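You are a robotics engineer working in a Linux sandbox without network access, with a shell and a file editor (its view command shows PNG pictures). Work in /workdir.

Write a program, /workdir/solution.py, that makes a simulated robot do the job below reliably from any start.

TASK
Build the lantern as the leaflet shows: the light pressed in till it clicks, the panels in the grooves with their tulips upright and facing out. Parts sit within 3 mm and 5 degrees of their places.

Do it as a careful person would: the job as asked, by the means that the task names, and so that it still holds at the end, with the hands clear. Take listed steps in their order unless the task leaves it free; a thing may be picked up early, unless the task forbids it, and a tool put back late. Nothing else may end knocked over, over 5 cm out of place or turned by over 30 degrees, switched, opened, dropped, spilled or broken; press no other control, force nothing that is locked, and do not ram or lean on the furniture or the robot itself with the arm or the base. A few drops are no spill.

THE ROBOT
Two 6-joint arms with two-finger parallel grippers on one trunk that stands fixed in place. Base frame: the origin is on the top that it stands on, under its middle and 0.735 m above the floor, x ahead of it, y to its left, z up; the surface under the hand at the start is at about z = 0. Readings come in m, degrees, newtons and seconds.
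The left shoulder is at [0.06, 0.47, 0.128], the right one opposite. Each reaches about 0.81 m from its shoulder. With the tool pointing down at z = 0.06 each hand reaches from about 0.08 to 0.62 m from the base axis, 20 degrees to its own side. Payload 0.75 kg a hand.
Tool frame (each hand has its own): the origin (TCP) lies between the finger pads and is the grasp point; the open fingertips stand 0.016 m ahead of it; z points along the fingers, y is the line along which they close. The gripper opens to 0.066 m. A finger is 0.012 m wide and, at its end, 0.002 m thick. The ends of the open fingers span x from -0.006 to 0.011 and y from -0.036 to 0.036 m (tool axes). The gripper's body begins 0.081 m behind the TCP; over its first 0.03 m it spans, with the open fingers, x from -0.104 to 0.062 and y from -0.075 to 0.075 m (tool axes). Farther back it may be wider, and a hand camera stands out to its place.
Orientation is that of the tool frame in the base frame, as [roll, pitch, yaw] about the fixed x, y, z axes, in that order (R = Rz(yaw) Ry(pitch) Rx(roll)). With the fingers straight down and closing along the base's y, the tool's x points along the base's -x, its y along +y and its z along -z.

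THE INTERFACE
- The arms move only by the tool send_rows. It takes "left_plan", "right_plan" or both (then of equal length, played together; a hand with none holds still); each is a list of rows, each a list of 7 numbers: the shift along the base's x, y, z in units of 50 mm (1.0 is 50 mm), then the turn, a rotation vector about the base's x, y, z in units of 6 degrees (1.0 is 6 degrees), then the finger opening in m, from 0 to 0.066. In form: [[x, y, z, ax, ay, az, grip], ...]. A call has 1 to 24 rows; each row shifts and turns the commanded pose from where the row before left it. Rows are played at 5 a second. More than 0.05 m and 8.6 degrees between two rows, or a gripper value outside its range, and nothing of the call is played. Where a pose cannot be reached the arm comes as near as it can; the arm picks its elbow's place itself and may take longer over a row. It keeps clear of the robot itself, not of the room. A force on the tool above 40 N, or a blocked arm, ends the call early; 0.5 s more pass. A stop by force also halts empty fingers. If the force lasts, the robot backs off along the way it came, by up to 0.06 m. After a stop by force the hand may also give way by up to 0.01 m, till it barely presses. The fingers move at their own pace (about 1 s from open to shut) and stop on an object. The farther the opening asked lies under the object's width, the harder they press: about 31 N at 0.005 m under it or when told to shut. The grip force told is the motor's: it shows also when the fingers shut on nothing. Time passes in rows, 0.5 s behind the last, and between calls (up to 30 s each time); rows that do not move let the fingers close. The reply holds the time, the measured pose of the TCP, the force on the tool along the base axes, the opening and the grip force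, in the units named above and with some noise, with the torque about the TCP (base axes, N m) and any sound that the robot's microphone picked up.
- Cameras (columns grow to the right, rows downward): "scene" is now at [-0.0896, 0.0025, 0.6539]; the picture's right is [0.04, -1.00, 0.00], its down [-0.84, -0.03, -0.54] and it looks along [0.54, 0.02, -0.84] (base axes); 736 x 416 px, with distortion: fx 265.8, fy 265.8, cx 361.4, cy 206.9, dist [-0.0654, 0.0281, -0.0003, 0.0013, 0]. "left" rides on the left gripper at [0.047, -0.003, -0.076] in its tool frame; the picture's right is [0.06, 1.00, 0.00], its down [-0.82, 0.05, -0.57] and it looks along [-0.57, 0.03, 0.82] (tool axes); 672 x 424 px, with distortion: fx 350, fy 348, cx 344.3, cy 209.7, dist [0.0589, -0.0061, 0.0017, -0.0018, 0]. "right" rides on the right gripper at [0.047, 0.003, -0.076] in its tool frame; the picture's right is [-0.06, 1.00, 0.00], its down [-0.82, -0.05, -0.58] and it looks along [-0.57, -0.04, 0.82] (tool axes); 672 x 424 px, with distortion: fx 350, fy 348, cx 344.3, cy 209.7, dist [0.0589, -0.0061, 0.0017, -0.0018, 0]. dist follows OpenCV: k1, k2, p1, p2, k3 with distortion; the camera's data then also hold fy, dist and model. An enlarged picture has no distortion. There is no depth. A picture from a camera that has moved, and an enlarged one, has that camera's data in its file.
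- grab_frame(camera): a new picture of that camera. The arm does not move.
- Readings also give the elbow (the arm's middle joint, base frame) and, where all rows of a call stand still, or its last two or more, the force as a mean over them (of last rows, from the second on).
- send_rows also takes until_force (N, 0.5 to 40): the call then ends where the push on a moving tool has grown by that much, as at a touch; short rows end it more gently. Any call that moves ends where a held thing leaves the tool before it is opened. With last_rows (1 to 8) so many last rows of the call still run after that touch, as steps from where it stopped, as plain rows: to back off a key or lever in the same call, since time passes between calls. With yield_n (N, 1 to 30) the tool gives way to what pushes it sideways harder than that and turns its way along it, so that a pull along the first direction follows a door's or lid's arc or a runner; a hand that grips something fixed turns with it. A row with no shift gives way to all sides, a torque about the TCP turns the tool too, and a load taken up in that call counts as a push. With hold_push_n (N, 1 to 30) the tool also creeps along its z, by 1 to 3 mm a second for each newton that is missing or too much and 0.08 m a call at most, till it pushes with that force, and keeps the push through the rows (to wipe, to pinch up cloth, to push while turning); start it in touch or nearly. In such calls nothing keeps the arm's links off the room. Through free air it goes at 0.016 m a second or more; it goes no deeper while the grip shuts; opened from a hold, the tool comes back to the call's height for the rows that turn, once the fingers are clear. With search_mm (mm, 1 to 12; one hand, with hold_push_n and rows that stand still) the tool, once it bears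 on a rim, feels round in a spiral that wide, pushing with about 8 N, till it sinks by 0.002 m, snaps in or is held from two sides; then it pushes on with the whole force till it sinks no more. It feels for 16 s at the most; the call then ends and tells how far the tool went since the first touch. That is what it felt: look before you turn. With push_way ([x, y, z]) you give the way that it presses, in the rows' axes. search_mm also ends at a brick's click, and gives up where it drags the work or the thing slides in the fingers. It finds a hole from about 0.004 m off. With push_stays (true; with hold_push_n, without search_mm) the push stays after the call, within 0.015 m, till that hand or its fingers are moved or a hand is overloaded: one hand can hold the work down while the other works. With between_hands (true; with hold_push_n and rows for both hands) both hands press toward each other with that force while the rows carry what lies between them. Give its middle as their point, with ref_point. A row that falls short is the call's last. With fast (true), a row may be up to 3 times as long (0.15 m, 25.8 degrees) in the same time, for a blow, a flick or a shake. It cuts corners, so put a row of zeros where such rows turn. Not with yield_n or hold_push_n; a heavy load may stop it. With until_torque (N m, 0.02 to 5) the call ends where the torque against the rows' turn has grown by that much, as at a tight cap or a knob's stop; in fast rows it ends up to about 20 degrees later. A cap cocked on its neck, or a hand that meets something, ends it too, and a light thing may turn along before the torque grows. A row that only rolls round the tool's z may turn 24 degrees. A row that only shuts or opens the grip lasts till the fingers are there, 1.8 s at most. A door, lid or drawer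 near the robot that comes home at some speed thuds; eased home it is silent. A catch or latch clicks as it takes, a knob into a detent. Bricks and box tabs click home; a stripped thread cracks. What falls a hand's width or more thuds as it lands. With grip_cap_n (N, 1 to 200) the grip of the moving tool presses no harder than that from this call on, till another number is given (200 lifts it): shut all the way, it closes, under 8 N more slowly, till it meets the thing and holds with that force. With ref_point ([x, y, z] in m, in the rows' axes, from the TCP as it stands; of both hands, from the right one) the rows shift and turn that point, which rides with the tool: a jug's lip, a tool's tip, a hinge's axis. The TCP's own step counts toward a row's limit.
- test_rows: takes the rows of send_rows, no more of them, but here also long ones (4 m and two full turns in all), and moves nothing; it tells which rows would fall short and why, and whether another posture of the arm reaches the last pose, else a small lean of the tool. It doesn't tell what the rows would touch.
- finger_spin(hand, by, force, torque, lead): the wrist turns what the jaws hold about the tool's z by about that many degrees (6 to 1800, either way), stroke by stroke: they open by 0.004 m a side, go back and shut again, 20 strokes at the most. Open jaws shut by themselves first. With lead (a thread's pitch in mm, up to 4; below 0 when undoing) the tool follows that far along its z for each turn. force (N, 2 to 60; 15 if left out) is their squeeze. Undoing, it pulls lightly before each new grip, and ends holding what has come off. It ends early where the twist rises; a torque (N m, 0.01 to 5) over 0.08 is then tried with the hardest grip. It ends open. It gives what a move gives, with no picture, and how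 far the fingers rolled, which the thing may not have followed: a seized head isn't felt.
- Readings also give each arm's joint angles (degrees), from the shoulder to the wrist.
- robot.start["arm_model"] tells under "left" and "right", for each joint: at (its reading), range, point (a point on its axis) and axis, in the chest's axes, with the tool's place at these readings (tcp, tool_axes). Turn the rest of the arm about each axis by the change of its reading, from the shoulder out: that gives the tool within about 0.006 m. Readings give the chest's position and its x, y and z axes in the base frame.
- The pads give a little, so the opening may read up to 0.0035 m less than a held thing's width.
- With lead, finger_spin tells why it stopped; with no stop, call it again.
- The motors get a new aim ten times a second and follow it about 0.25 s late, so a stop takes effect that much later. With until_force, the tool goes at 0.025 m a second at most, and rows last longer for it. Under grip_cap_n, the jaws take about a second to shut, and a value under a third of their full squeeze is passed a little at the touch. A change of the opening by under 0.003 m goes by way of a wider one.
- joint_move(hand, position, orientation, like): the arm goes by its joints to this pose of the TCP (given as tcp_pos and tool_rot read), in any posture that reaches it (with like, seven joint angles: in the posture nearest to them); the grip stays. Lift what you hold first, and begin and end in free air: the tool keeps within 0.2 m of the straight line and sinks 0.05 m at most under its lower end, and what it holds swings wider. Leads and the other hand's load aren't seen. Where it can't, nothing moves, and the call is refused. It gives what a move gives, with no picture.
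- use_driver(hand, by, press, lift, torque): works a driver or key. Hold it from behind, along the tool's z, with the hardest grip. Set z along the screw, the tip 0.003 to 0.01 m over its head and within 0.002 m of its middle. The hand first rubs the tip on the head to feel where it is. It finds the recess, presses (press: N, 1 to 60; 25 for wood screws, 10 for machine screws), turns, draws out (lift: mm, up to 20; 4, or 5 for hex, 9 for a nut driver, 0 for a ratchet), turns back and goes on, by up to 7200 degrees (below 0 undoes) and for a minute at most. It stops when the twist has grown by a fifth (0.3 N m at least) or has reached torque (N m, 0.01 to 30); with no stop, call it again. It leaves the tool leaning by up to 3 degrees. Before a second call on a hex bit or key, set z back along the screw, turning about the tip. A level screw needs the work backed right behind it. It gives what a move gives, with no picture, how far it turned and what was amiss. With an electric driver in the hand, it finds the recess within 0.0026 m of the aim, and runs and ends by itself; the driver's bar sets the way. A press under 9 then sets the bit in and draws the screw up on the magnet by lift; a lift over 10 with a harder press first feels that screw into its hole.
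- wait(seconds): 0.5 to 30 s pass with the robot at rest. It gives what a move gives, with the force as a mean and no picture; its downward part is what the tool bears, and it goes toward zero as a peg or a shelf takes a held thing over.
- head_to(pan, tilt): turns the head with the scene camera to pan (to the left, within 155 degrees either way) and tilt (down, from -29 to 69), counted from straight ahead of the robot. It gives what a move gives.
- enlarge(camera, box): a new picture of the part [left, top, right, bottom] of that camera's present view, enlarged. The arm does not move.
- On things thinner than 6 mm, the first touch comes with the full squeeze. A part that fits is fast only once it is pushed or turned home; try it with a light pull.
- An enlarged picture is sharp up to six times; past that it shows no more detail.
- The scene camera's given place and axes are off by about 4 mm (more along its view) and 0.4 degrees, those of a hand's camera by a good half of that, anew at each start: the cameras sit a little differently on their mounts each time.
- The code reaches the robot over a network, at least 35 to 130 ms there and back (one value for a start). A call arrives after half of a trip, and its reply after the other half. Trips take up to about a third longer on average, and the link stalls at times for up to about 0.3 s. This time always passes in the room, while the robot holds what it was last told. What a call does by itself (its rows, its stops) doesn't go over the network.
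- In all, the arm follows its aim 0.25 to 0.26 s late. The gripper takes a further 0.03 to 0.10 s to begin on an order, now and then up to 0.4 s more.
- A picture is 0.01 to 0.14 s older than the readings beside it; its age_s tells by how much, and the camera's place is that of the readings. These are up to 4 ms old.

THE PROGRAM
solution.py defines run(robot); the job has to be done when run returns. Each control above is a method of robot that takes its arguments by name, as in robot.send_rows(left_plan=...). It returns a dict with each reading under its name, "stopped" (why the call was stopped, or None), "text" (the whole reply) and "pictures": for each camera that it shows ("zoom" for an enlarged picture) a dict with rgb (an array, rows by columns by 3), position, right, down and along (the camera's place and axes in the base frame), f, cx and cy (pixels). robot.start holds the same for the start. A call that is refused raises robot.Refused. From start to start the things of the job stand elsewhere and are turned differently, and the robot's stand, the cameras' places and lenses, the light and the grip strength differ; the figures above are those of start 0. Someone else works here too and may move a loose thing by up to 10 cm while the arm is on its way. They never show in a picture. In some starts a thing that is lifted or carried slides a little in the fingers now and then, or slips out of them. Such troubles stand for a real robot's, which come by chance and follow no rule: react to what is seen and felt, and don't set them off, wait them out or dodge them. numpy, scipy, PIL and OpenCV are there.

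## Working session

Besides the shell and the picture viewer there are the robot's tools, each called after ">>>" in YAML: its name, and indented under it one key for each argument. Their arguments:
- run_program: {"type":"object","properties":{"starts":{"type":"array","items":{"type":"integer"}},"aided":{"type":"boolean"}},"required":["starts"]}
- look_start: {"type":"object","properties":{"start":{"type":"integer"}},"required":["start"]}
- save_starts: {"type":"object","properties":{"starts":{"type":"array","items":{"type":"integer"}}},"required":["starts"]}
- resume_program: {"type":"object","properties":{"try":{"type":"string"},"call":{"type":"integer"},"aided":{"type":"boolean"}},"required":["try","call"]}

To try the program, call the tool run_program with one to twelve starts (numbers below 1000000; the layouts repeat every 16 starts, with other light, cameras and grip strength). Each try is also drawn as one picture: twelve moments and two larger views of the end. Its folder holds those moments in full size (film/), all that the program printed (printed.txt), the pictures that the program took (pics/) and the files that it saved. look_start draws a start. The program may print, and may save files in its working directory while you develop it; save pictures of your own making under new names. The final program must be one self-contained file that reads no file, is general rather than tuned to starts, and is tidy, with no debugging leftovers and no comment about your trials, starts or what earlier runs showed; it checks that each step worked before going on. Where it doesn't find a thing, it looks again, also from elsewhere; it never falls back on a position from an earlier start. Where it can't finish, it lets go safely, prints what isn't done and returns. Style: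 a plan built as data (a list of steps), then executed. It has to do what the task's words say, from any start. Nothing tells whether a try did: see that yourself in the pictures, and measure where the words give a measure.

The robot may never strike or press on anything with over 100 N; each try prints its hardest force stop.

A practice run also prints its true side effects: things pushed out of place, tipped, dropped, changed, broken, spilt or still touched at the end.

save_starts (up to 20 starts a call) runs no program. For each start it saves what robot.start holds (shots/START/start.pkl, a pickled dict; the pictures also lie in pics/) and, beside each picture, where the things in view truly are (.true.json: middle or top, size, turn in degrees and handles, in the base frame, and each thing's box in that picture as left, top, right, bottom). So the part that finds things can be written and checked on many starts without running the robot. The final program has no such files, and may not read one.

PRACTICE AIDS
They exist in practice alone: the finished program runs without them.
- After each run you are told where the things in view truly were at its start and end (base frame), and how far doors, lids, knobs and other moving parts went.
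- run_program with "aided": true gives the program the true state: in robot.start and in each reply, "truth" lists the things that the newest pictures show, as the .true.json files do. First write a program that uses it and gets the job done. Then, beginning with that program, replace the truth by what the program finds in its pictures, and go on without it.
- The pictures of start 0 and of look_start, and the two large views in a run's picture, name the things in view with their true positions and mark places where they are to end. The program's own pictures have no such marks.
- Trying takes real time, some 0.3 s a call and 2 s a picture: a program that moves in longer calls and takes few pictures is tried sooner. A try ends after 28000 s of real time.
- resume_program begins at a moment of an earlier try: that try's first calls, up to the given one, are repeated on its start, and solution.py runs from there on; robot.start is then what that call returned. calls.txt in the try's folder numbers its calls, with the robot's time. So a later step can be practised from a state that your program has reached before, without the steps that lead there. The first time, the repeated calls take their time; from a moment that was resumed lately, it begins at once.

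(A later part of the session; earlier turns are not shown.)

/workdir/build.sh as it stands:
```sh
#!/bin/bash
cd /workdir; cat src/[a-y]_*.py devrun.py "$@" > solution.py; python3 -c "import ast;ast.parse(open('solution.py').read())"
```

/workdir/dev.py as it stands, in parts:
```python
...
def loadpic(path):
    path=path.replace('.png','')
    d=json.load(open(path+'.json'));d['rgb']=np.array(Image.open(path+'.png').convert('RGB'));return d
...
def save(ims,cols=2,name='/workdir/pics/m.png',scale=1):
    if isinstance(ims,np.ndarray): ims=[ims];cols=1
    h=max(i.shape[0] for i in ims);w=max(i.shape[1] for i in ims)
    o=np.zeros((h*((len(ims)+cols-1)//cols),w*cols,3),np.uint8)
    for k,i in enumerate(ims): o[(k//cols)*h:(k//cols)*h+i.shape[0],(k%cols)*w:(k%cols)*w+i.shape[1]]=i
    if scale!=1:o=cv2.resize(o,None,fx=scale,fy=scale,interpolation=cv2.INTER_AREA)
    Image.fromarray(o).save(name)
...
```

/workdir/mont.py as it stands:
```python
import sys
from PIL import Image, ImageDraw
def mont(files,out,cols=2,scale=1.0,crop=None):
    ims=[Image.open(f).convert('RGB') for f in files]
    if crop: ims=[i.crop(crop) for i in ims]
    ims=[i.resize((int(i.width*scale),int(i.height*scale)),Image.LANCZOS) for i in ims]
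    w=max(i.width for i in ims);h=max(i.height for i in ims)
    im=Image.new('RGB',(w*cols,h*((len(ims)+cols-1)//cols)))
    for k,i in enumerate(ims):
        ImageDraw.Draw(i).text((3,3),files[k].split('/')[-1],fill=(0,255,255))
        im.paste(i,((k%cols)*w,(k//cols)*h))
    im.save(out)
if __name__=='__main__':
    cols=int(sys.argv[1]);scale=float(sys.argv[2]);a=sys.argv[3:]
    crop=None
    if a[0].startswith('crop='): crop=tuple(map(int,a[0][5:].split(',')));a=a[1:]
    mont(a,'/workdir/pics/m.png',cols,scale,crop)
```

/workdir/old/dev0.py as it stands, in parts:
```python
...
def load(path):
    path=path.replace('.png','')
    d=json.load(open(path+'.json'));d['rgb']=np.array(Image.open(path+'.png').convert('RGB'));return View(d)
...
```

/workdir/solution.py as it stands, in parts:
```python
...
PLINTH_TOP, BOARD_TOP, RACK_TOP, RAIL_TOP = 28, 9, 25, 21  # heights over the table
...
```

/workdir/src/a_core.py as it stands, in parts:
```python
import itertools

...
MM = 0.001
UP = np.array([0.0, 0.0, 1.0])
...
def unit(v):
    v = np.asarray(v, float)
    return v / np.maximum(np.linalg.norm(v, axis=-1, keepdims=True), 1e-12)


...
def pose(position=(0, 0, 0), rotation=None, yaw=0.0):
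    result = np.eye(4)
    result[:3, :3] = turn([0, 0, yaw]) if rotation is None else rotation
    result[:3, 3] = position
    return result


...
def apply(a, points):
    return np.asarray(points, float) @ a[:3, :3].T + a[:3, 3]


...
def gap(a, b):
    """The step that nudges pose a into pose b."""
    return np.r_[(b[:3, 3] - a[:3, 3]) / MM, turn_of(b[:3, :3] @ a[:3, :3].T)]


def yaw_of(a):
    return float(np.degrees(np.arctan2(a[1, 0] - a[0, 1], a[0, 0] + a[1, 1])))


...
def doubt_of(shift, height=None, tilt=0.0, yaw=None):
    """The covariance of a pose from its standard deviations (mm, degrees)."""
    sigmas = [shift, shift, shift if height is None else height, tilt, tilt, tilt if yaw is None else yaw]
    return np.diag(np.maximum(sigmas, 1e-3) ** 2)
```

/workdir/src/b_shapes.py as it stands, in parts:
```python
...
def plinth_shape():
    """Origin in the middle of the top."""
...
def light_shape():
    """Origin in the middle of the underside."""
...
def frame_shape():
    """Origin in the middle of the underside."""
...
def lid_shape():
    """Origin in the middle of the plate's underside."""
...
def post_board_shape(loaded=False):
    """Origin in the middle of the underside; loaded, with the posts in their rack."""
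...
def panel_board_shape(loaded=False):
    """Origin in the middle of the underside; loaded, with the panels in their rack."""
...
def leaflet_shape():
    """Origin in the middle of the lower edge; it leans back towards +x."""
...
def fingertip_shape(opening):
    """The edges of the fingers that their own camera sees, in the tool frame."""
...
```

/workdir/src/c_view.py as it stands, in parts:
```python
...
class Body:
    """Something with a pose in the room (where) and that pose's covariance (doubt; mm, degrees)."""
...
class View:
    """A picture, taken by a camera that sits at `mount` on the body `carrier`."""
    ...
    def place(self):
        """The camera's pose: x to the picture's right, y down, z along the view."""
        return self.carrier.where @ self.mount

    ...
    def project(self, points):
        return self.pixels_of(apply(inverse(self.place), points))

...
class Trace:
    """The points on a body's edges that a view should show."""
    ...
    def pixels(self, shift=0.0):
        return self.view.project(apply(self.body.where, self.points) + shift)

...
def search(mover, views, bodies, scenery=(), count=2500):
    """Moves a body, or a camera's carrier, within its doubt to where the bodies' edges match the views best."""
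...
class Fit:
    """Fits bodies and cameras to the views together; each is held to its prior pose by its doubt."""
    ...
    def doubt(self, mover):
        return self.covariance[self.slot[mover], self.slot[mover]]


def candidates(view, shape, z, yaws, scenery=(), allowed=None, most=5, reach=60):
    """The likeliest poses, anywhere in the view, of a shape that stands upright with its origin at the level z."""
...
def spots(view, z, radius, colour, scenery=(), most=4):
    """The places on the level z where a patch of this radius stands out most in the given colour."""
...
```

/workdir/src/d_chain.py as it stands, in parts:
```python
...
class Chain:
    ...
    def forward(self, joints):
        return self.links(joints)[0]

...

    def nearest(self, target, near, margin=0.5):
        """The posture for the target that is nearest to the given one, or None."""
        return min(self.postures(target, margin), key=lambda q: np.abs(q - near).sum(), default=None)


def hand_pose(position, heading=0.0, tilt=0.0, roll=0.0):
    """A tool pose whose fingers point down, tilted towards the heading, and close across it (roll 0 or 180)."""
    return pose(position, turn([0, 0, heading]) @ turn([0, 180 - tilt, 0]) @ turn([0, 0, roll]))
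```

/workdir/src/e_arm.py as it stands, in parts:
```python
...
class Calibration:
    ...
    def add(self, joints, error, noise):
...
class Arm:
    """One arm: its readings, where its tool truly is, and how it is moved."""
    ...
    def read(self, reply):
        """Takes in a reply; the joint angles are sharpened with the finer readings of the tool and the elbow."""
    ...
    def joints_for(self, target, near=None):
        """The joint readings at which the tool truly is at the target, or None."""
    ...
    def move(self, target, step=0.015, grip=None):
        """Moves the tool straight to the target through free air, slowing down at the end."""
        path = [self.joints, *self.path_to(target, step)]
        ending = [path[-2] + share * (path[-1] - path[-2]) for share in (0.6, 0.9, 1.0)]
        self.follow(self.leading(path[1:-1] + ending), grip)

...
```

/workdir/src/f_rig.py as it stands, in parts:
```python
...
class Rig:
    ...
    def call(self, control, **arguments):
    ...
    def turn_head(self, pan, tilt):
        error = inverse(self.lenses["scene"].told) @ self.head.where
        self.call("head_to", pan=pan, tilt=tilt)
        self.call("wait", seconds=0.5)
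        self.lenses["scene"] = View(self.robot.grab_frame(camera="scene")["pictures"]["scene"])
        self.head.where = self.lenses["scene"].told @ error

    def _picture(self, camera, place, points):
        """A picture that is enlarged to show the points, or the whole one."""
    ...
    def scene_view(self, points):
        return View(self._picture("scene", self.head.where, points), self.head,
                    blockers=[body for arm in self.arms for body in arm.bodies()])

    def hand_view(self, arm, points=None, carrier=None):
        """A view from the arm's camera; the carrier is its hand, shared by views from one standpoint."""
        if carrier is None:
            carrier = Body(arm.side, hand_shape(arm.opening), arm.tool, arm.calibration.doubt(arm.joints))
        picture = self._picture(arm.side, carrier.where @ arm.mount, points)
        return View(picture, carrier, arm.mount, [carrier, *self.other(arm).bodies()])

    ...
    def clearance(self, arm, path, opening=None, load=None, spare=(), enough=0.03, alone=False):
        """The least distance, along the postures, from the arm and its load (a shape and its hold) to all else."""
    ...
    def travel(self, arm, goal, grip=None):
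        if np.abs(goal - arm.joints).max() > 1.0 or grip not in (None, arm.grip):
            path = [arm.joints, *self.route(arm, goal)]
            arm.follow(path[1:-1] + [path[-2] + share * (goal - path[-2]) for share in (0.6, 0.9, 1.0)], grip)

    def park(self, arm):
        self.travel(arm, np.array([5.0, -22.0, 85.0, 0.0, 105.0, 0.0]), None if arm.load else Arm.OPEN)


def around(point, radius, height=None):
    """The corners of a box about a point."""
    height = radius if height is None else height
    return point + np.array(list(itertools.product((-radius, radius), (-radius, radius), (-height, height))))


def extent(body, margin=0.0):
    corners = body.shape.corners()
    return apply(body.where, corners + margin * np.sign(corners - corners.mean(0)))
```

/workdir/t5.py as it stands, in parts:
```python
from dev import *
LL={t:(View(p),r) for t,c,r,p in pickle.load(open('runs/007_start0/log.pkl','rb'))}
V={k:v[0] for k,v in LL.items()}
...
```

```bash
cd /workdir && cat t6.py && sed -n 1,12p runs/008_start1/calls.txt | cut -c1-200 && python3 - <<'EOF'
import pickle
s=pickle.load(open('/workdir/shots/0/start.pkl','rb'))
print(s.keys()); print(s['text'][:300])
EOF
python3 mont.py 2 0.9 $(for s in 1 8 ; do ls runs/008_start$s/pics/*zoom.png | head -1; done)
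```

```text
from dev import *
def fing(x1,x0,xb,yb,xo,yo,t,zt,half=33):
    s=Shape()
    for side in(-1,1):
        s.line((x1,side*half,zt),(x0,side*half,zt));s.line((x0,side*half,zt),(xb,side*(half+yb),-30));s.line((x1,side*(half+t),zt),(xo,side*(half+yo),-20))
    return s
p0=[5.5,-3.5,-18,4,13,15,1.5,16]
G=[]
for s in range(16):
    st=pickle.load(open(f'shots/{s}/start.pkl','rb'))
    for h in('left','right'):
        v=View(st['pictures'][h]);M=inverse(told(st,h))@v.told
        v=View(st['pictures'][h],Body('t',where=np.eye(4)),M);b=Body('f',fing(*p0),np.eye(4),doubt_of(2.2,tilt=.25))
        search(b,[v],[b]);G.append(([v],b))
p,e=fit_params(fing,p0,[2,2,4,4,4,4,1,.3],G,sig=(6,4,3,2,1,1),priors=[np.eye(4)]*32);print(p,e)
g=np.array([gap(np.eye(4),b.where) for _,b in G]);print(g.mean(0),g.std(0))
print(np.array([Fit(v,[b]).score(b) for v,b in G]))
1 1.6 s send_rows
2 4.5 s send_rows
3 6.1 s send_rows
4 10.9 s send_rows
5 12.2 s head_to
6 13.3 s wait
7 13.4 s grab_frame
8 13.5 s enlarge
9 13.6 s enlarge
dict_keys(['stopped', 'text', 't', 'left_tcp_pos', 'left_tool_rot', 'left_force', 'left_torque', 'left_opening', 'left_gripper_force', 'left_joint angles', 'left_elbow', 'right_tcp_pos', 'right_tool_rot', 'right_force', 'right_torque', 'right_opening', 'right_gripper_force', 'right_joint angles', 'right_elbow', 'chest position', 'chest axes', 'head pan, tilt', 'pictures', 'arm_model'])
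t: 0.0
left_tcp_pos: [0.3169, 0.1573, 0.2533]
left_tool_rot: [179.0, -0.8, 179.8]
left_force: [-0.4, 1.1, -0.3]
left_torque: [0.01, -0.01, 0.02]
left_opening: 0.0659
left_gripper_force: 0.0
left_joint angles: [50.6, 10.3, 0.0, 71.9, 0.0, 99.1, 50.3]
left_elbow: [0.131, 0.3829, 0.413]
right_tcp_pos: 
```

View /workdir/pics/m.png

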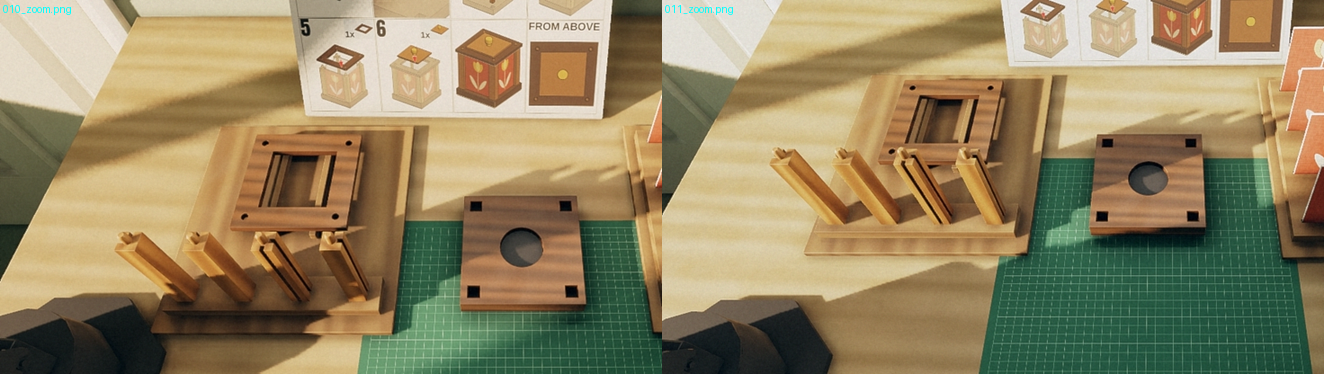

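```bash
cd /workdir && cat > src/g_eyes.py <<'EOF'

# ---------------------------------------------------------------- knowing where things are
class Kind:
    """How one kind of thing lies about: the height of its origin (mm), its yaws, and its telling patch of colour."""

    def __init__(self, shape, level, yaws, doubt, least, patch=None):
        self.shape, self.level, self.yaws, self.doubt = shape, level * MM, yaws, doubt
        self.least, self.patch = least, patch


KINDS = {
    "leaflet": Kind(leaflet_shape(), 0, range(-12, 13, 3), doubt_of(8, 3, 0.3, 2), 0.35),
    "plinth": Kind(plinth_shape(), PLINTH_TOP, range(-45, 45, 5), doubt_of(5, 5, 0.3, 3), 0.7),
    "post board": Kind(post_board_shape(True), 0, range(-21, 22, 3), doubt_of(6, 5, 0.3, 2), 0.55),
    "panel board": Kind(panel_board_shape(True), 0, range(-21, 22, 3), doubt_of(6, 5, 0.3, 2), 0.55),
    "frame": Kind(frame_shape(), RAIL_TOP, range(-45, 45, 5), doubt_of(5, 5, 2, 3), 0.7),
    "light": Kind(light_shape(), 5, [0], doubt_of(4, 4, 8, 0), 0.7, (19 * MM, 25 * MM, paleness)),
    "lid": Kind(lid_shape(), 14, range(-45, 45, 10), doubt_of(4, 4, 5, 5), 0.65, (24 * MM, 10.5 * MM, brassiness)),
}


class Watcher(Rig):
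    """Finds the things in the pictures, and keeps their poses and the arms' calibration up to date."""

    def thing(self, name):
        return next((body for body in self.things if body.name == name), None)

    def landmarks(self):
        loads = [arm.load for arm in self.arms]
        return [body for body in self.things if body not in loads and body.name != "leaflet"
                and np.trace(body.doubt[:3, :3]) < 9]

    def seat_hand_cameras(self):
        """Finds how each hand camera sits on its gripper, from the fingertips in its picture."""
        for arm in self.arms:
            camera = Body("camera", where=arm.told_mount, doubt=doubt_of(2.2, tilt=0.25))
            views = [View(picture, camera) for picture in (self.robot.start["pictures"][arm.side],
                                                           self._picture(arm.side, None, None))]
            fingers = Body("fingers", fingertip_shape(Arm.OPEN), np.eye(4))
            search(camera, views, [fingers])
            if Fit(views, [fingers], priors={camera: arm.told_mount}).score(camera) > 0.6:
                arm.mount = camera.where

    def seek(self, name, views, allowed=None):
        """The bodies that the views may show of this kind, best first, each with its score."""
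        kind, found = KINDS[name], []
        scenery = [body for body in self.things if body.name != name]
        for view in views:
            if kind.patch:
                rise, radius, colour = kind.patch
                guesses = [(strength, [pose(spot - UP * rise, yaw=yaw) for yaw in kind.yaws])
                           for spot, strength in spots(view, kind.level + rise, radius, colour, scenery, 3)]
            else:
                guesses = [(0.0, [where]) for where in candidates(view, kind.shape, kind.level, kind.yaws, scenery, allowed, 4)]
            for strength, poses in guesses:
                bodies = [Body(name, kind.shape, where, kind.doubt) for where in poses]
                body = max(bodies, key=lambda one: search(one, views, [one], scenery, 2500 // len(poses) + 300))
                fit = Fit([still(one) for one in views], [body], scenery)
                score = fit.score(body) * min(1.0, fit.count(body) / 50)
                if score > kind.least:
                    found.append((score + strength, body))
        return sorted(found, key=lambda item: -item[0])

    def overview(self):
        return [self.scene_view(around(np.array([0.35, y, 0.03]), 0.26, 0.03)) for y in (0.17, -0.35)]

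    def fix(self, arm):
        """A view from the arm's camera, placed by the landmarks in it; it adds to the arm's calibration."""
        view = self.hand_view(arm)
        hand, expected, marks = view.carrier, arm.tool, self.landmarks()
        for count in (0, 4000, 16000)[int(np.trace(hand.doubt[3:, 3:]) > 0.3):]:
            hand.where = expected
            if count:
                search(hand, [view], marks, self.things, count)
            fit = Fit([view], [Body(mark.name, mark.shape, mark.where) for mark in marks], self.things, {hand: expected})
            if fit.score(hand) > 0.6 and fit.count(hand) > 60:
                arm.calibration.add(arm.joints, gap(arm.chain.forward(arm.joints), hand.where), 4 * fit.doubt(hand))
                hand.doubt = 4 * fit.doubt(hand) + doubt_of(0.4, tilt=0.15)
                return view
        hand.where = expected
        return view

    def standpoints(self, arm, point, ranges=(0.24, 0.28, 0.33), headings=(0, -20, 20, -40, 40), tilts=(15, 0, 30, -15, 45)):
        """Clear postures from which the arm's camera sees the point; headings count from the arm's own bearing."""
        away = point - arm.chain.shoulder
        bearing = np.degrees(np.arctan2(away[1], away[0]))
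        load = (arm.load.shape, arm.hold) if arm.load else None
        for heading, tilt, far in itertools.product(headings, tilts, ranges):
            tool = hand_pose((0, 0, 0), bearing + heading, tilt)
            tool[:3, 3] = point - apply(tool, arm.mount[:3, 3] + far * unit([-0.39, 0, 0.92]))
            joints = arm.joints_for(tool, np.array([0, 0, 90, 0, 60, 0]))
            if joints is not None and arm.chain.spare(joints) > 4 and self.clearance(arm, [joints], load=load) > 0.028:
                yield joints

    def level_scene_camera(self, views):
        """Sets the scene camera right by the things that lie flat on the table, and from then on trusts it."""
        flat = [self.thing(name) for name in ("plinth", "post board", "panel board")]
        priors = {body: pose([*body.where[:2, 3], KINDS[body.name].level], yaw=yaw_of(body.where)) for body in flat}
        for body in flat:
            body.doubt = doubt_of(10, 0.15, 0.05, 3)
        fit = Fit(views, flat, self.things, priors, sigmas=(4.0, 3.0, 1.8, 1.2, 0.9, 0.9))
        self.head.doubt = doubt_of(0)
        for body in flat:
            body.doubt = doubt_of(0.4, 0.15, 0.05, 0.15)
        return fit


def still(view):
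    """The same view with its camera held in place."""
    held = copy.copy(view)
    held.carrier = Body(view.carrier.name, where=view.carrier.where)
    return held

EOF
sed -i 's/^import itertools/import copy\nimport itertools/' src/a_core.py
python3 - <<'EOF'
import re
s=open('/workdir/src/d_chain.py').read()
s=s.replace('''    def nearest(self''','''    def spare(self, joints):
        """How many degrees the posture lies from a joint's limit or a stretched elbow."""
        return min((joints - self.range[:, 0]).min(), (self.range[:, 1] - joints).min(), (joints[2] - 20) / 2)

    def nearest(self''')
open('/workdir/src/d_chain.py','w').write(s)
EOF
cat > devrun.py <<'EOF'
import pickle, time, traceback, io, base64, zlib
np.set_printoptions(precision=2,suppress=True,linewidth=200)
def P(*a): print(*[round(float(x),2) if isinstance(x,(float,np.floating)) else x for x in a],file=open('out.txt','a'))
class Recorder:
    def __init__(s,robot):
        s.r=robot;s.start=robot.start;s.Refused=robot.Refused;s.n=0;s.f=open('log.pkl','wb');s.keep('start',{},robot.start)
    def keep(s,name,kw,rep):
        d=dict(rep);d['pictures']={k:{a:b for a,b in v.items() if a!='rgb'} for k,v in (rep.get('pictures') or {}).items()}
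        pickle.dump((name,kw,d),s.f);s.f.flush()
    def __getattr__(s,name):
        def f(**kw):
            s.n+=1;rep=getattr(s.r,name)(**kw);s.keep(name,kw,rep);return rep
        return f
class Pk(pickle.Pickler):
    def persistent_id(s,o):
        if type(o).__name__ in('Recorder','Replay'): return 'ROBOT'
        if isinstance(o,np.ndarray) and o.size>100000: return 'BIG'
        if isinstance(o,(type,type(P))) and globals().get(o.__name__) is o: return o.__name__
class Un(pickle.Unpickler):
    def persistent_load(s,k): return s.robot if k=='ROBOT' else None if k=='BIG' else globals()[k]
def dump(o,name): Pk(open(name,'wb')).dump(o)
def undump(data,robot):
    u=Un(io.BytesIO(data));u.robot=robot;return u.load()
def overlay(view,bodies,scenery=(),col=(0,255,255)):
    im=view.rgb.copy()
    for b in bodies:
        t=Trace(view,b,scenery,spacing=4)
        for u,v in np.round(t.pixels()).astype(int): im[v:v+1,u:u+1]=col;im[v+1,u]=col;im[v,u+1]=col
    return im
def shot(name,ims):
    h=max(i.shape[0] for i in ims);w=max(i.shape[1] for i in ims);cols=min(2,len(ims))
    o=np.zeros((h*((len(ims)+cols-1)//cols),w*cols,3),np.uint8)
    for k,i in enumerate(ims): o[(k//cols)*h:(k//cols)*h+i.shape[0],(k%cols)*w:(k%cols)*w+i.shape[1]]=i
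    cv2.imwrite(name+'.jpg',o[...,::-1],[cv2.IMWRITE_JPEG_QUALITY,92])
EOF
cat >> dev.py <<'EOF'
exec(open('/workdir/devrun.py').read())
def P(*a): print(*[round(float(x),2) if isinstance(x,(float,np.floating)) else x for x in a],flush=True)
def rundir(t): return sorted(glob.glob(f'/workdir/runs/{t}*'))[0]
def readlog(t):
    f=open(rundir(t)+'/log.pkl','rb');L=[]
    while True:
        try: L.append(pickle.load(f))
        except EOFError: return L
class Replay:
    class Refused(Exception): pass
    def __init__(s,t):
        s.d=rundir(t);s.L=readlog(t);s.n=0;s.files={};fs=[f for f in sorted(glob.glob(s.d+'/pics/*.png'),key=lambda f:int(f.split('/')[-1].split('_')[0]))]
        first=fs[0].split('/')[-1].split('_')[0];s.files[0]={c:f'{s.d}/pics/{first}_{c}.png' for c in s.L[0][2]['pictures']}
        fs=[f for f in fs if f not in s.files[0].values()]
        for k,(n,kw,r) in enumerate(s.L):
            if k and r['pictures']: s.files[k]={c:fs.pop(0) for c in r['pictures']}
        s.start=s.reply(0)
    def reply(s,k):
        r=dict(s.L[k][2]);r['pictures']={c:dict(p,rgb=np.array(Image.open(s.files[k][c]).convert('RGB'))) for c,p in r['pictures'].items()};return r
    def __getattr__(s,name):
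        def f(**kw):
            s.n+=1
            if s.n>=len(s.L) or (s.L[s.n][0]!=name and not {name,s.L[s.n][0]}<={'enlarge','grab_frame'}): raise SystemExit(f'diverged at {s.n}: {name}')
            return s.reply(s.n)
        return f
EOF
cat > e1.py <<'EOF'
def run(robot):
    robot=Recorder(robot) if type(robot).__name__!='Replay' else robot
    rig=Watcher(robot)
    for arm in rig.arms:
        arm.move(pose([*arm.tool[:2,3]*[0.95,1]+[0,0.05*np.sign(arm.chain.shoulder[1])],max(arm.tool[2,3],0.26)],arm.tool[:3,:3]),0.03)
        rig.park(arm)
    rig.turn_head(0,55)
    rig.seat_hand_cameras()
    for a in rig.arms: P(gap(a.told_mount,a.mount))
    V=rig.overview();W=rig.scene_view(None)
    for name,vs in(('leaflet',[W]),('plinth',V),('post board',V[:1]),('panel board',V[1:]),('frame',V[:1]),('light',V),('lid',V)):
        t0=time.time();f=rig.seek(name,vs);P(name,[round(x[0],2) for x in f],f and f[0][1].where[:3,3]/MM,time.time()-t0)
        if f: rig.things.append(f[0][1])
    Z=[rig.scene_view(extent(rig.thing(n),.01)) for n in('plinth','post board','panel board')]
    dump(rig,f'state_{robot.n}.pkl')
    P0=rig.thing('plinth').where[:3,3]
    for arm,b in zip(rig.arms,('post board','panel board')):
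        B=rig.thing(b).where[:3,3]
        for pt,hs,ts,rs in((B+[-.05,0,.05],(0,20,-20),(10,0,20,-15),(.33,.36,.4)),((B+P0)/2,(30*np.sign(arm.chain.shoulder[1]),0),(20,10,30),(.33,.36,.4)),(P0,(0,20,-20),(25,15,35),(.26,.3,.35))):
            q=next(rig.standpoints(arm,pt,rs,hs,ts),None);P(q)
            if q is not None:
                rig.travel(arm,q);rig.call('wait',seconds=.5);rig.hand_view(arm)
        rig.park(arm)
EOF
./build.sh e1.py
```

```text
(no output)
```

>>> run_program:
  starts: [16,17,24,30]

```text
start 16: the program ran to its end; ended at 73 s after 36 calls; force stops 0; side effects: none; picture: runs/009_start16/film.png
truly, at the start (base frame, m): lantern plinth middle [0.316, -0.075, 0.014], turned -90.0 degrees; grooved post middle [0.261, 0.301, 0.089], turned 0.0 degrees; tulip panel middle [0.264, -0.295, 0.073], turned -90.0 degrees; grooved post middle [0.261, 0.237, 0.089], turned 0.0 degrees; tulip panel middle [0.334, -0.295, 0.073], turned -90.0 degrees; grooved post middle [0.261, 0.173, 0.089], turned -180.0 degrees; tulip panel middle [0.404, -0.295, 0.073], turned -90.0 degrees; grooved post middle [0.261, 0.109, 0.089], turned -90.0 degrees; tulip panel middle [0.474, -0.295, 0.073], turned -90.0 degrees; top frame middle [0.411, 0.205, 0.026], turned -90.0 degrees; lantern lid middle [0.515, -0.477, 0.027], turned -18.0 degrees; puck light middle [0.235, -0.401, 0.023], turned 140.0 degrees; post board middle [0.366, 0.205, 0.013], turned -90.0 degrees; panel board middle [0.366, -0.355, 0.013], turned -90.0 degrees; lantern leaflet middle [0.629, -0.024, 0.133], turned -89.0 degrees
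truly, at the end (base frame, m): lantern plinth middle [0.316, -0.075, 0.014], turned -90.0 degrees; grooved post middle [0.261, 0.301, 0.089], turned 0.0 degrees; tulip panel middle [0.264, -0.295, 0.073], turned -90.0 degrees; grooved post middle [0.261, 0.237, 0.089], turned 0.0 degrees; tulip panel middle [0.334, -0.295, 0.073], turned -90.0 degrees; grooved post middle [0.261, 0.173, 0.089], turned -180.0 degrees; tulip panel middle [0.404, -0.295, 0.073], turned -90.0 degrees; grooved post middle [0.261, 0.109, 0.089], turned -90.0 degrees; tulip panel middle [0.474, -0.295, 0.073], turned -90.0 degrees; top frame middle [0.411, 0.205, 0.026], turned -90.0 degrees; lantern lid middle [0.515, -0.477, 0.027], turned -18.0 degrees; puck light middle [0.235, -0.401, 0.023], turned 140.0 degrees; panel board middle [0.366, -0.355, 0.013], turned -90.0 degrees; post board middle [0.366, 0.205, 0.013], turned -90.0 degrees

start 17: the program ran to its end; ended at 78 s after 37 calls; force stops 0; side effects: none; picture: runs/009_start17/film.png
truly, at the start (base frame, m): lantern plinth middle [0.216, -0.025, 0.014], turned -90.0 degrees; grooved post middle [0.161, 0.351, 0.089], turned 0.0 degrees; tulip panel middle [0.164, -0.245, 0.073], turned -90.0 degrees; grooved post middle [0.161, 0.287, 0.089], turned 0.0 degrees; tulip panel middle [0.234, -0.245, 0.073], turned -90.0 degrees; grooved post middle [0.161, 0.223, 0.089], turned -180.0 degrees; tulip panel middle [0.304, -0.245, 0.073], turned -90.0 degrees; grooved post middle [0.161, 0.159, 0.089], turned -90.0 degrees; tulip panel middle [0.374, -0.245, 0.073], turned -90.0 degrees; top frame middle [0.311, 0.255, 0.026], turned -90.0 degrees; lantern lid middle [0.338, -0.457, 0.025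], turned 66.0 degrees; puck light middle [0.149, -0.358, 0.023], turned 121.0 degrees; post board middle [0.266, 0.255, 0.013], turned -90.0 degrees; lantern leaflet middle [0.526, 0.065, 0.133], turned -91.0 degrees; panel board middle [0.266, -0.305, 0.013], turned -90.0 degrees
truly, at the end (base frame, m): lantern plinth middle [0.216, -0.025, 0.014], turned -90.0 degrees; grooved post middle [0.161, 0.351, 0.089], turned 0.0 degrees; tulip panel middle [0.164, -0.245, 0.073], turned -90.0 degrees; grooved post middle [0.161, 0.287, 0.089], turned 0.0 degrees; tulip panel middle [0.234, -0.245, 0.073], turned -90.0 degrees; grooved post middle [0.161, 0.223, 0.089], turned -180.0 degrees; tulip panel middle [0.304, -0.245, 0.073], turned -90.0 degrees; grooved post middle [0.161, 0.159, 0.089], turned -90.0 degrees; tulip panel middle [0.374, -0.245, 0.073], turned -90.0 degrees; top frame middle [0.311, 0.255, 0.026], turned -90.0 degrees; lantern lid middle [0.338, -0.457, 0.025], turned 66.0 degrees; puck light middle [0.149, -0.358, 0.023], turned 121.0 degrees; panel board middle [0.266, -0.305, 0.013], turned -90.0 degrees; post board middle [0.266, 0.255, 0.013], turned -90.0 degrees

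start 24: the program crashed; ended at 55 s after 26 calls; force stops 0; side effects: none; picture: runs/009_start24/film.png
truly, at the start (base frame, m): lantern plinth middle [0.316, 0.025, 0.014], turned -90.0 degrees; grooved post middle [0.261, 0.401, 0.089], turned 0.0 degrees; tulip panel middle [0.26, -0.211, 0.073], turned -89.0 degrees; grooved post middle [0.261, 0.337, 0.089], turned 0.0 degrees; tulip panel middle [0.33, -0.21, 0.073], turned -89.0 degrees; grooved post middle [0.261, 0.273, 0.089], turned 180.0 degrees; tulip panel middle [0.4, -0.209, 0.073], turned -89.0 degrees; grooved post middle [0.261, 0.209, 0.089], turned -90.0 degrees; tulip panel middle [0.47, -0.208, 0.073], turned -89.0 degrees; top frame middle [0.411, 0.305, 0.026], turned -90.0 degrees; lantern lid middle [0.388, -0.34, 0.027], turned -65.0 degrees; post board middle [0.366, 0.305, 0.013], turned -90.0 degrees; panel board middle [0.363, -0.27, 0.013], turned -89.0 degrees; lantern leaflet middle [0.63, 0.03, 0.133], turned -89.0 degrees
truly, at the end (base frame, m): lantern plinth middle [0.316, 0.025, 0.014], turned -90.0 degrees; grooved post middle [0.261, 0.401, 0.089], turned 0.0 degrees; tulip panel middle [0.26, -0.211, 0.073], turned -89.0 degrees; grooved post middle [0.261, 0.337, 0.089], turned 0.0 degrees; tulip panel middle [0.33, -0.21, 0.073], turned -89.0 degrees; grooved post middle [0.261, 0.273, 0.089], turned 180.0 degrees; tulip panel middle [0.4, -0.209, 0.073], turned -89.0 degrees; grooved post middle [0.261, 0.209, 0.089], turned -90.0 degrees; tulip panel middle [0.47, -0.208, 0.073], turned -89.0 degrees; top frame middle [0.411, 0.305, 0.026], turned -90.0 degrees; lantern lid middle [0.388, -0.34, 0.027], turned -65.0 degrees;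 puck light middle [0.53, -0.263, 0.019], turned -121.0 degrees; panel board middle [0.363, -0.27, 0.013], turned -89.0 degrees; post board middle [0.366, 0.305, 0.013], turned -90.0 degrees
Traceback (most recent call last):
  File "solution.py", line 1168, in run
    rig.travel(arm,q);rig.call('wait',seconds=.5);rig.hand_view(arm)
    ~~~~~~~~~~^^^^^^^
  File "solution.py", line 983, in travel
    arm.follow(path[1:-1] + [path[-2] + share * (goal - path[-2]) for share in (0.6, 0.9, 1.0)], grip)
    ~~~~~~~~~~^^^^^^^^^^^^^^^^^^^^^^^^^^^^^^^^^^^^^^^^^^^^^^^^^^^^^^^^^^^^^^^^^^^^^^^^^^^^^^^^^^^^^^^^
  File "solution.py", line 827, in follow
    raise Trouble(f"the {self.side} arm was stopped: {reply['stopped']}")
<run_path>.Trouble: the right arm was stopped: stopped in row 13 (right hand): the arm was blocked (upper arm on something outside); the commanded pose is now the measured one

start 30: the program ran to its end; ended at 73 s after 36 calls; force stops 0; side effects: none; picture: runs/009_start30/film.png
truly, at the start (base frame, m): lantern plinth middle [0.316, -0.075, 0.014], turned -90.0 degrees; grooved post middle [0.261, 0.301, 0.089], turned 0.0 degrees; tulip panel middle [0.264, -0.295, 0.073], turned -90.0 degrees; grooved post middle [0.261, 0.237, 0.089], turned 0.0 degrees; tulip panel middle [0.334, -0.295, 0.073], turned -90.0 degrees; grooved post middle [0.261, 0.173, 0.089], turned 180.0 degrees; tulip panel middle [0.404, -0.295, 0.073], turned -90.0 degrees; grooved post middle [0.261, 0.109, 0.089], turned -90.0 degrees; tulip panel middle [0.474, -0.295, 0.073], turned -90.0 degrees; top frame middle [0.411, 0.205, 0.026], turned -90.0 degrees; lantern lid middle [0.285, -0.477, 0.027], turned -99.0 degrees; puck light middle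 [0.616, -0.37, 0.014], turned 5.0 degrees; post board middle [0.366, 0.205, 0.013], turned -90.0 degrees; panel board middle [0.366, -0.355, 0.013], turned -90.0 degrees; lantern leaflet middle [0.634, -0.075, 0.133], turned -90.0 degrees
truly, at the end (base frame, m): lantern plinth middle [0.316, -0.075, 0.014], turned -90.0 degrees; grooved post middle [0.261, 0.301, 0.089], turned 0.0 degrees; tulip panel middle [0.264, -0.295, 0.073], turned -90.0 degrees; grooved post middle [0.261, 0.237, 0.089], turned 0.0 degrees; tulip panel middle [0.334, -0.295, 0.073], turned -90.0 degrees; grooved post middle [0.261, 0.173, 0.089], turned 180.0 degrees; tulip panel middle [0.404, -0.295, 0.073], turned -90.0 degrees; grooved post middle [0.261, 0.109, 0.089], turned -90.0 degrees; tulip panel middle [0.474, -0.295, 0.073], turned -90.0 degrees; top frame middle [0.411, 0.205, 0.026], turned -90.0 degrees; lantern lid middle [0.285, -0.477, 0.027], turned -99.0 degrees; puck light middle [0.616, -0.37, 0.014], turned 5.0 degrees; panel board middle [0.366, -0.355, 0.013], turned -90.0 degrees; post board middle [0.366, 0.205, 0.013], turned -90.0 degrees
```

```bash
cd /workdir && for s in 16 17 24 30; do cat runs/009_start$s/out.txt; done; python3 - <<'EOF'
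from dev import *
L=readlog('009_start24');print(L[-1][2]['text'][:1200])
EOF
ls runs/009_start24/film; python3 mont.py 1 1 $(ls runs/009_start24/film/* | tail -2)
```

```text
[ 1.03  1.05 -2.25 -0.23  0.   -0.09]
[-1.78 -0.52  0.44  0.02  0.12 -0.09]
leaflet [0.61, 0.6, 0.59, 0.52] [526.24 -21.07  -1.44] 1.13
plinth [0.92, 0.92, 0.75, 0.75, 0.74] [311.72 -74.09  34.55] 8.01
post board [0.8, 0.66, 0.59] [363.11 206.8    7.06] 8.56
panel board [0.77, 0.77, 0.64] [ 359.96 -353.44    6.14] 6.83
frame [0.93, 0.91, 0.85, 0.78] [314.45 -73.9   20.35] 4.22
light [np.float32(1.36)] [ 233.31 -405.38    7.55] 0.47
lid [np.float32(1.15), np.float32(0.93), np.float32(0.93), np.float32(0.91), np.float32(0.9)] [ 517.45 -486.03    9.52] 1.74
[ 45.58 -27.55 109.7    0.09  87.85  -0.54]
[ 75.75  -7.73 105.38 -16.25  70.01  54.17]
[64.89  9.32 95.15  0.16 50.53 -0.36]
[ 23.95 -30.27 107.47   0.   102.8   -1.03]
[ 74.02 -27.91 123.15 -18.02  75.52  64.27]
[ 56.8  -14.97 123.07   0.43  46.9   -0.97]
[-1.    0.41 -0.8  -0.07 -0.01  0.08]
[ 0.47  2.2   0.42  0.09 -0.02 -0.04]
leaflet [0.6, 0.59, 0.59, 0.5] [431.36  63.02   4.48] 1.91
plinth [0.93, 0.93, 0.78] [217.89 -26.15  29.01] 7.61
post board [0.78, 0.6, 0.59] [267.54 254.77   2.79] 8.06
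panel board [0.79, 0.71, 0.57] [ 264.33 -304.38    8.69] 6.73
frame [0.93] [313.09 254.91  21.71] 3.98
light [np.float32(1.34)] [ 152.09 -362.4     7.73] 0.23
lid [np.float32(1.34), np.float32(1.0), np.float32(1.0), np.float32(1.0), np.float32(0.93)] [ 340.49 -458.29   15.08] 1.4
[ 53.02 -31.81 109.19  -0.   102.63  -0.79]
[ 95.27 -25.79 118.24 -18.02  78.57  64.65]
[ 71.89  -4.76 113.68   0.27  46.08  -0.6 ]
[ 46.17 -18.03  96.47  -0.24 116.56  -0.91]
[ 93.43 -31.57 126.01 -18.4   77.21  66.96]
[ 69.52 -21.27 124.45   0.48  51.82  -1.11]
[-0.88  0.15  2.21  0.02 -0.06 -0.24]
[ 1.53 -2.35 -0.05  0.16  0.06 -0.12]
leaflet [0.62, 0.61, 0.58, 0.53] [528.75  21.47  -7.43] 0.73
plinth [0.91, 0.73, 0.72, 0.7] [315.77  26.43  31.22] 7.34
post board [0.79, 0.61, 0.59] [366.97 306.24   2.84] 9.19
panel board [0.78, 0.73, 0.57, 0.57] [ 359.31 -267.61    4.86] 7.35
frame [0.9] [414.01 307.26  22.14] 3.97
light [] [] 0.53
lid [np.float32(1.23), np.float32(0.92), np.float32(0.86)] [ 390.46 -343.76   12.41] 0.99
[ 31.2  -39.42 117.01   0.23  92.42  -1.27]
[ 73.92 -21.46 118.37 -17.44  72.59  60.47]
[ 59.4   -7.07 115.31   0.36  46.77  -0.82]
[ 38.54 -35.77 115.23   0.09  90.54  -0.53]
[-2.24 -2.29  1.49  0.05 -0.03  0.04]
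[-0.87 -0.34 -0.55  0.09  0.03  0.12]
leaflet [0.66, 0.61, 0.6, 0.52] [515.17 -78.35   1.69] 1.18
plinth [0.91, 0.91, 0.78, 0.78] [316.75 -76.28  31.48] 8.43
post board [0.78, 0.66] [369.67 204.37   1.11] 8.67
panel board [0.78, 0.61, 0.59] [ 362.48 -355.2     7.29] 6.95
frame [0.91, 0.84, 0.79] [415.63 204.1   22.61] 4.07
light [] [] 0.2
lid [np.float32(1.36), np.float32(0.97), np.float32(0.92), np.float32(0.91), np.float32(0.88), np.float32(0.88)] [ 285.15 -480.82   15.17] 2.0
[ 44.45 -26.97 109.83   0.21  87.14  -1.22]
[ 75.2   -7.54 105.56 -16.25  69.61  54.12]
[64.18  9.46 95.12  0.36 50.43 -0.83]
[ 24.   -29.78 107.21   0.   102.57  -0.44]
[ 73.1  -27.13 122.96 -18.02  74.86  64.14]
[ 56.57 -14.23 123.16   0.19  46.07  -0.42]
t: 55.3
left_tcp_pos: [0.3122, 0.4474, 0.3637]
left_tool_rot: [179.9, 11.0, 174.7]
left_force: [0.1, 0.3, 1.5]
left_torque: [-0.04, 0.1, -0.06]
left_opening: 0.066
left_gripper_force: 0.0
left_joint angles: [5.2, -21.5, 0.0, 85.6, -0.1, 104.9, -0.2]
left_elbow: [0.006, 0.475, 0.429]
right_tcp_pos: [0.2585, -0.3785, 0.289]
right_tool_rot: [-178.9, 8.5, -154.3]
right_force: [-0.5, -3.8, -4.1]
right_torque: [-0.05, -0.09, -0.05]
right_opening: 0.066
right_gripper_force: 0.0
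right_joint angles: [25.8, -30.8, 0.0, 107.3, -1.2, 95.1, 0.0]
right_elbow: [-0.032, -0.5148, 0.4159]
right joints allow a turn about the tool's z of: [170.0, -170.0]
the right upper arm leant on something, up to 49 N
chest position: [-0.0, -0.0001, 0.1279]
chest axes: [[1.0, 0.0, 0.0], [0.0, 1.0, 0.0], [0.0, 0.0, 1.0]]
head pan, tilt: [0.1, 55.1]
hardest press of base, trunk or arm so far: 49 N
stops so far: 1
stopped in row 13 (right hand): the arm was blocked (upper arm on something outside); the commanded pose is now the measured one
00_0s.png
01_6s.png
02_12s.png
03_12s.png
04_14s.png
05_15s.png
06_31s.png
07_41s.png
08_47s.png
09_47s.png
10_52s.png
11_55s.png
```

View /workdir/pics/m.png

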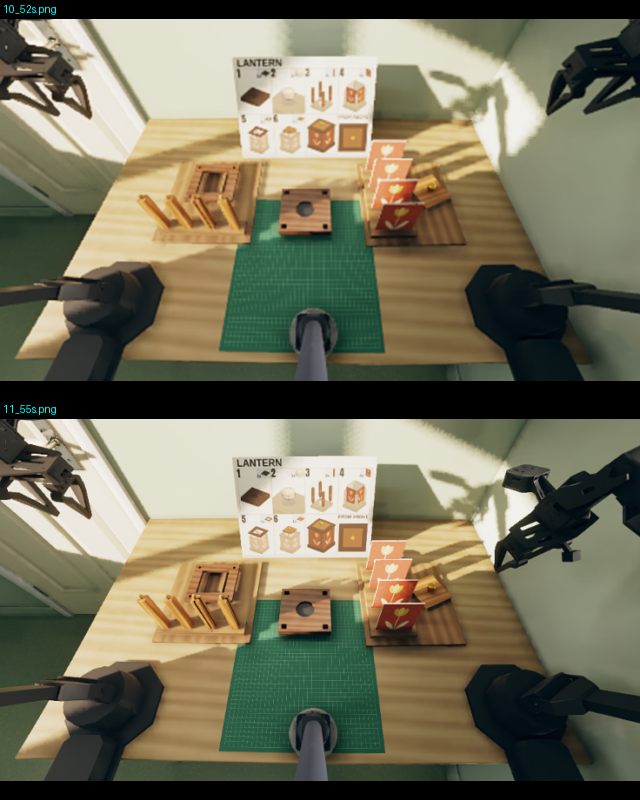

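```bash
cd /workdir && python3 - <<'EOF'
from dev import *
ims=[]
for t in('009_start24','009_start16','009_start17'):
    v=View(loadpic(sorted(glob.glob(rundir(t)+'/pics/*scene.png'))[-1]));im=v.rgb.copy()
    for y in (-.55,-.6,-.65,-.7,-.75,.55,.65,.75):
        for x in np.arange(-.1,.85,.05):
            u,w=np.round(v.project(np.array([x,y,0]))).astype(int);cv2.circle(im,(u,w),1,(255,0,0) if round(y*100)%10 else (0,0,255),-1)
    ims.append(im)
save(ims,2)
EOF
```

```text
(no output)
```

View /workdir/pics/m.png

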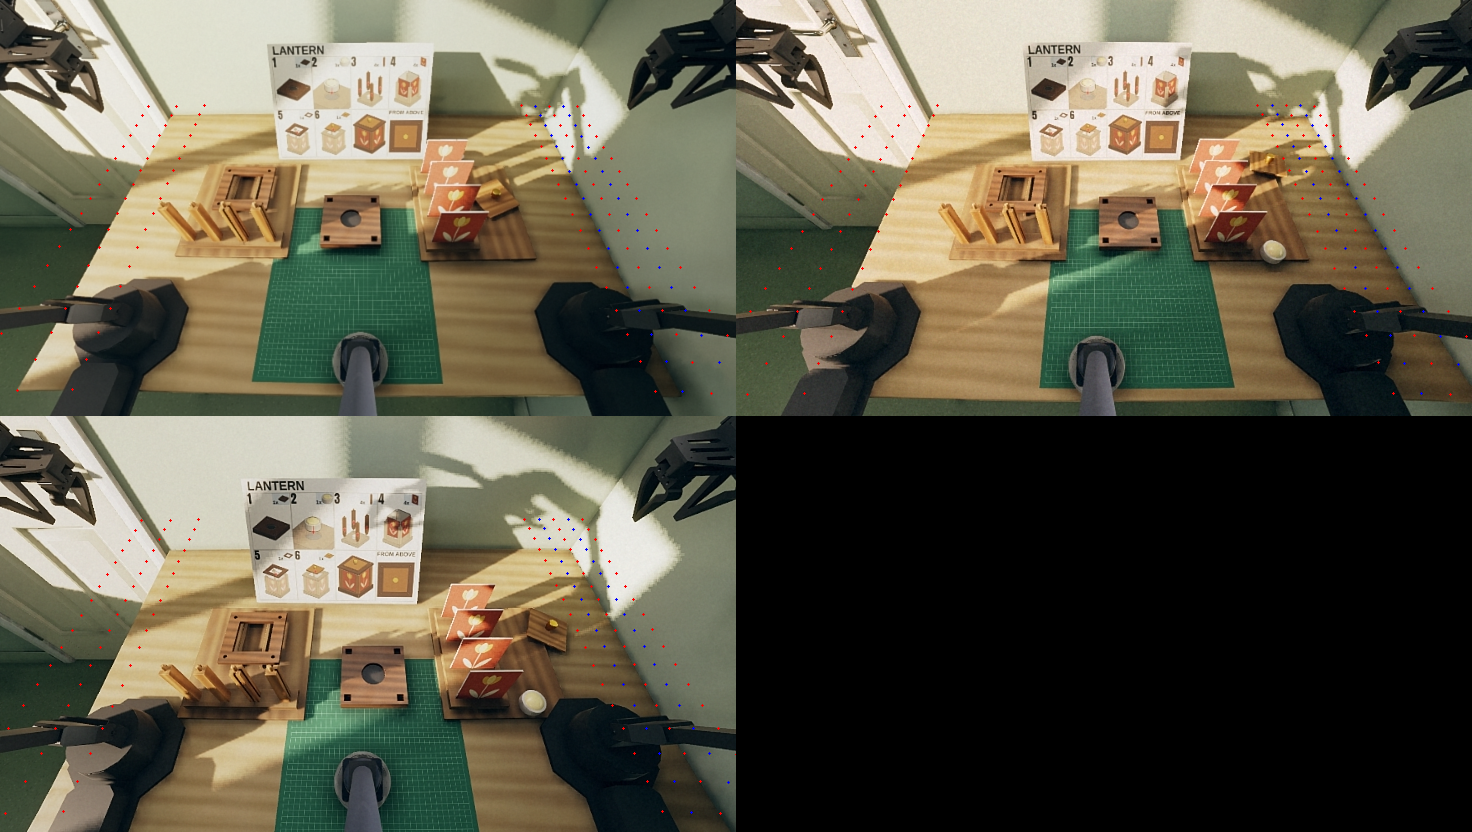

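```bash
cd /workdir && python3 - <<'EOF'
from dev import *
for t in('009_start17','009_start16'):
    L=readlog(t);print([l for n,k,r in L for l in r['text'].splitlines() if 'lean' in l or 'hardest' in l][-3:])
EOF
cat > e2.py <<'EOF'
def run(robot):
    for pan,tilt in((-100,25),(100,25)):
        robot.head_to(pan=pan,tilt=tilt);robot.wait(seconds=.5);robot.grab_frame(camera='scene')
EOF
./build.sh e2.py
```

```text
[]
[]
```

>>> resume_program:
  try: "009_start24"
  call: 26

```text
start 24: the program ran to its end; ended at 63 s after 6 calls; force stops 0; side effects: none; picture: runs/010_start24/film.png
truly, at the start (base frame, m): lantern plinth middle [0.316, 0.025, 0.014], turned -90.0 degrees; grooved post middle [0.261, 0.401, 0.089], turned 0.0 degrees; tulip panel middle [0.26, -0.211, 0.073], turned -89.0 degrees; grooved post middle [0.261, 0.337, 0.089], turned 0.0 degrees; tulip panel middle [0.33, -0.21, 0.073], turned -89.0 degrees; grooved post middle [0.261, 0.273, 0.089], turned 180.0 degrees; tulip panel middle [0.4, -0.209, 0.073], turned -89.0 degrees; grooved post middle [0.261, 0.209, 0.089], turned -90.0 degrees; tulip panel middle [0.47, -0.208, 0.073], turned -89.0 degrees; top frame middle [0.411, 0.305, 0.026], turned -90.0 degrees; lantern lid middle [0.388, -0.34, 0.027], turned -65.0 degrees; post board middle [0.366, 0.305, 0.013], turned -90.0 degrees; panel board middle [0.363, -0.27, 0.013], turned -89.0 degrees; lantern leaflet middle [0.63, 0.03, 0.133], turned -89.0 degrees
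truly, at the end (base frame, m): lantern plinth middle [0.316, 0.025, 0.014], turned -90.0 degrees; tulip panel middle [0.26, -0.211, 0.073], turned -89.0 degrees; tulip panel middle [0.33, -0.21, 0.073], turned -89.0 degrees; tulip panel middle [0.4, -0.209, 0.073], turned -89.0 degrees; tulip panel middle [0.47, -0.208, 0.073], turned -89.0 degrees; top frame middle [0.411, 0.305, 0.026], turned -90.0 degrees; lantern lid middle [0.388, -0.34, 0.027], turned -65.0 degrees; puck light middle [0.53, -0.263, 0.019], turned -121.0 degrees; panel board middle [0.363, -0.27, 0.013], turned -89.0 degrees; post board middle [0.366, 0.305, 0.013], turned -90.0 degrees
```

```bash
cd /workdir && ls runs/010_start24/pics | tr '\n' ' '; python3 mont.py 2 0.9 $(ls runs/010_start24/pics/*scene.png | tail -2); cat runs/010_start24/calls.txt | tail -8
```

```text
037_scene.json 037_scene.png 040_scene.json 040_scene.png 25 52.1 s send_rows
26 55.3 s send_rows
27 57.5 s head_to
28 58.6 s wait
29 58.7 s grab_frame
30 62.2 s head_to
31 63.3 s wait
32 63.4 s grab_frame
```

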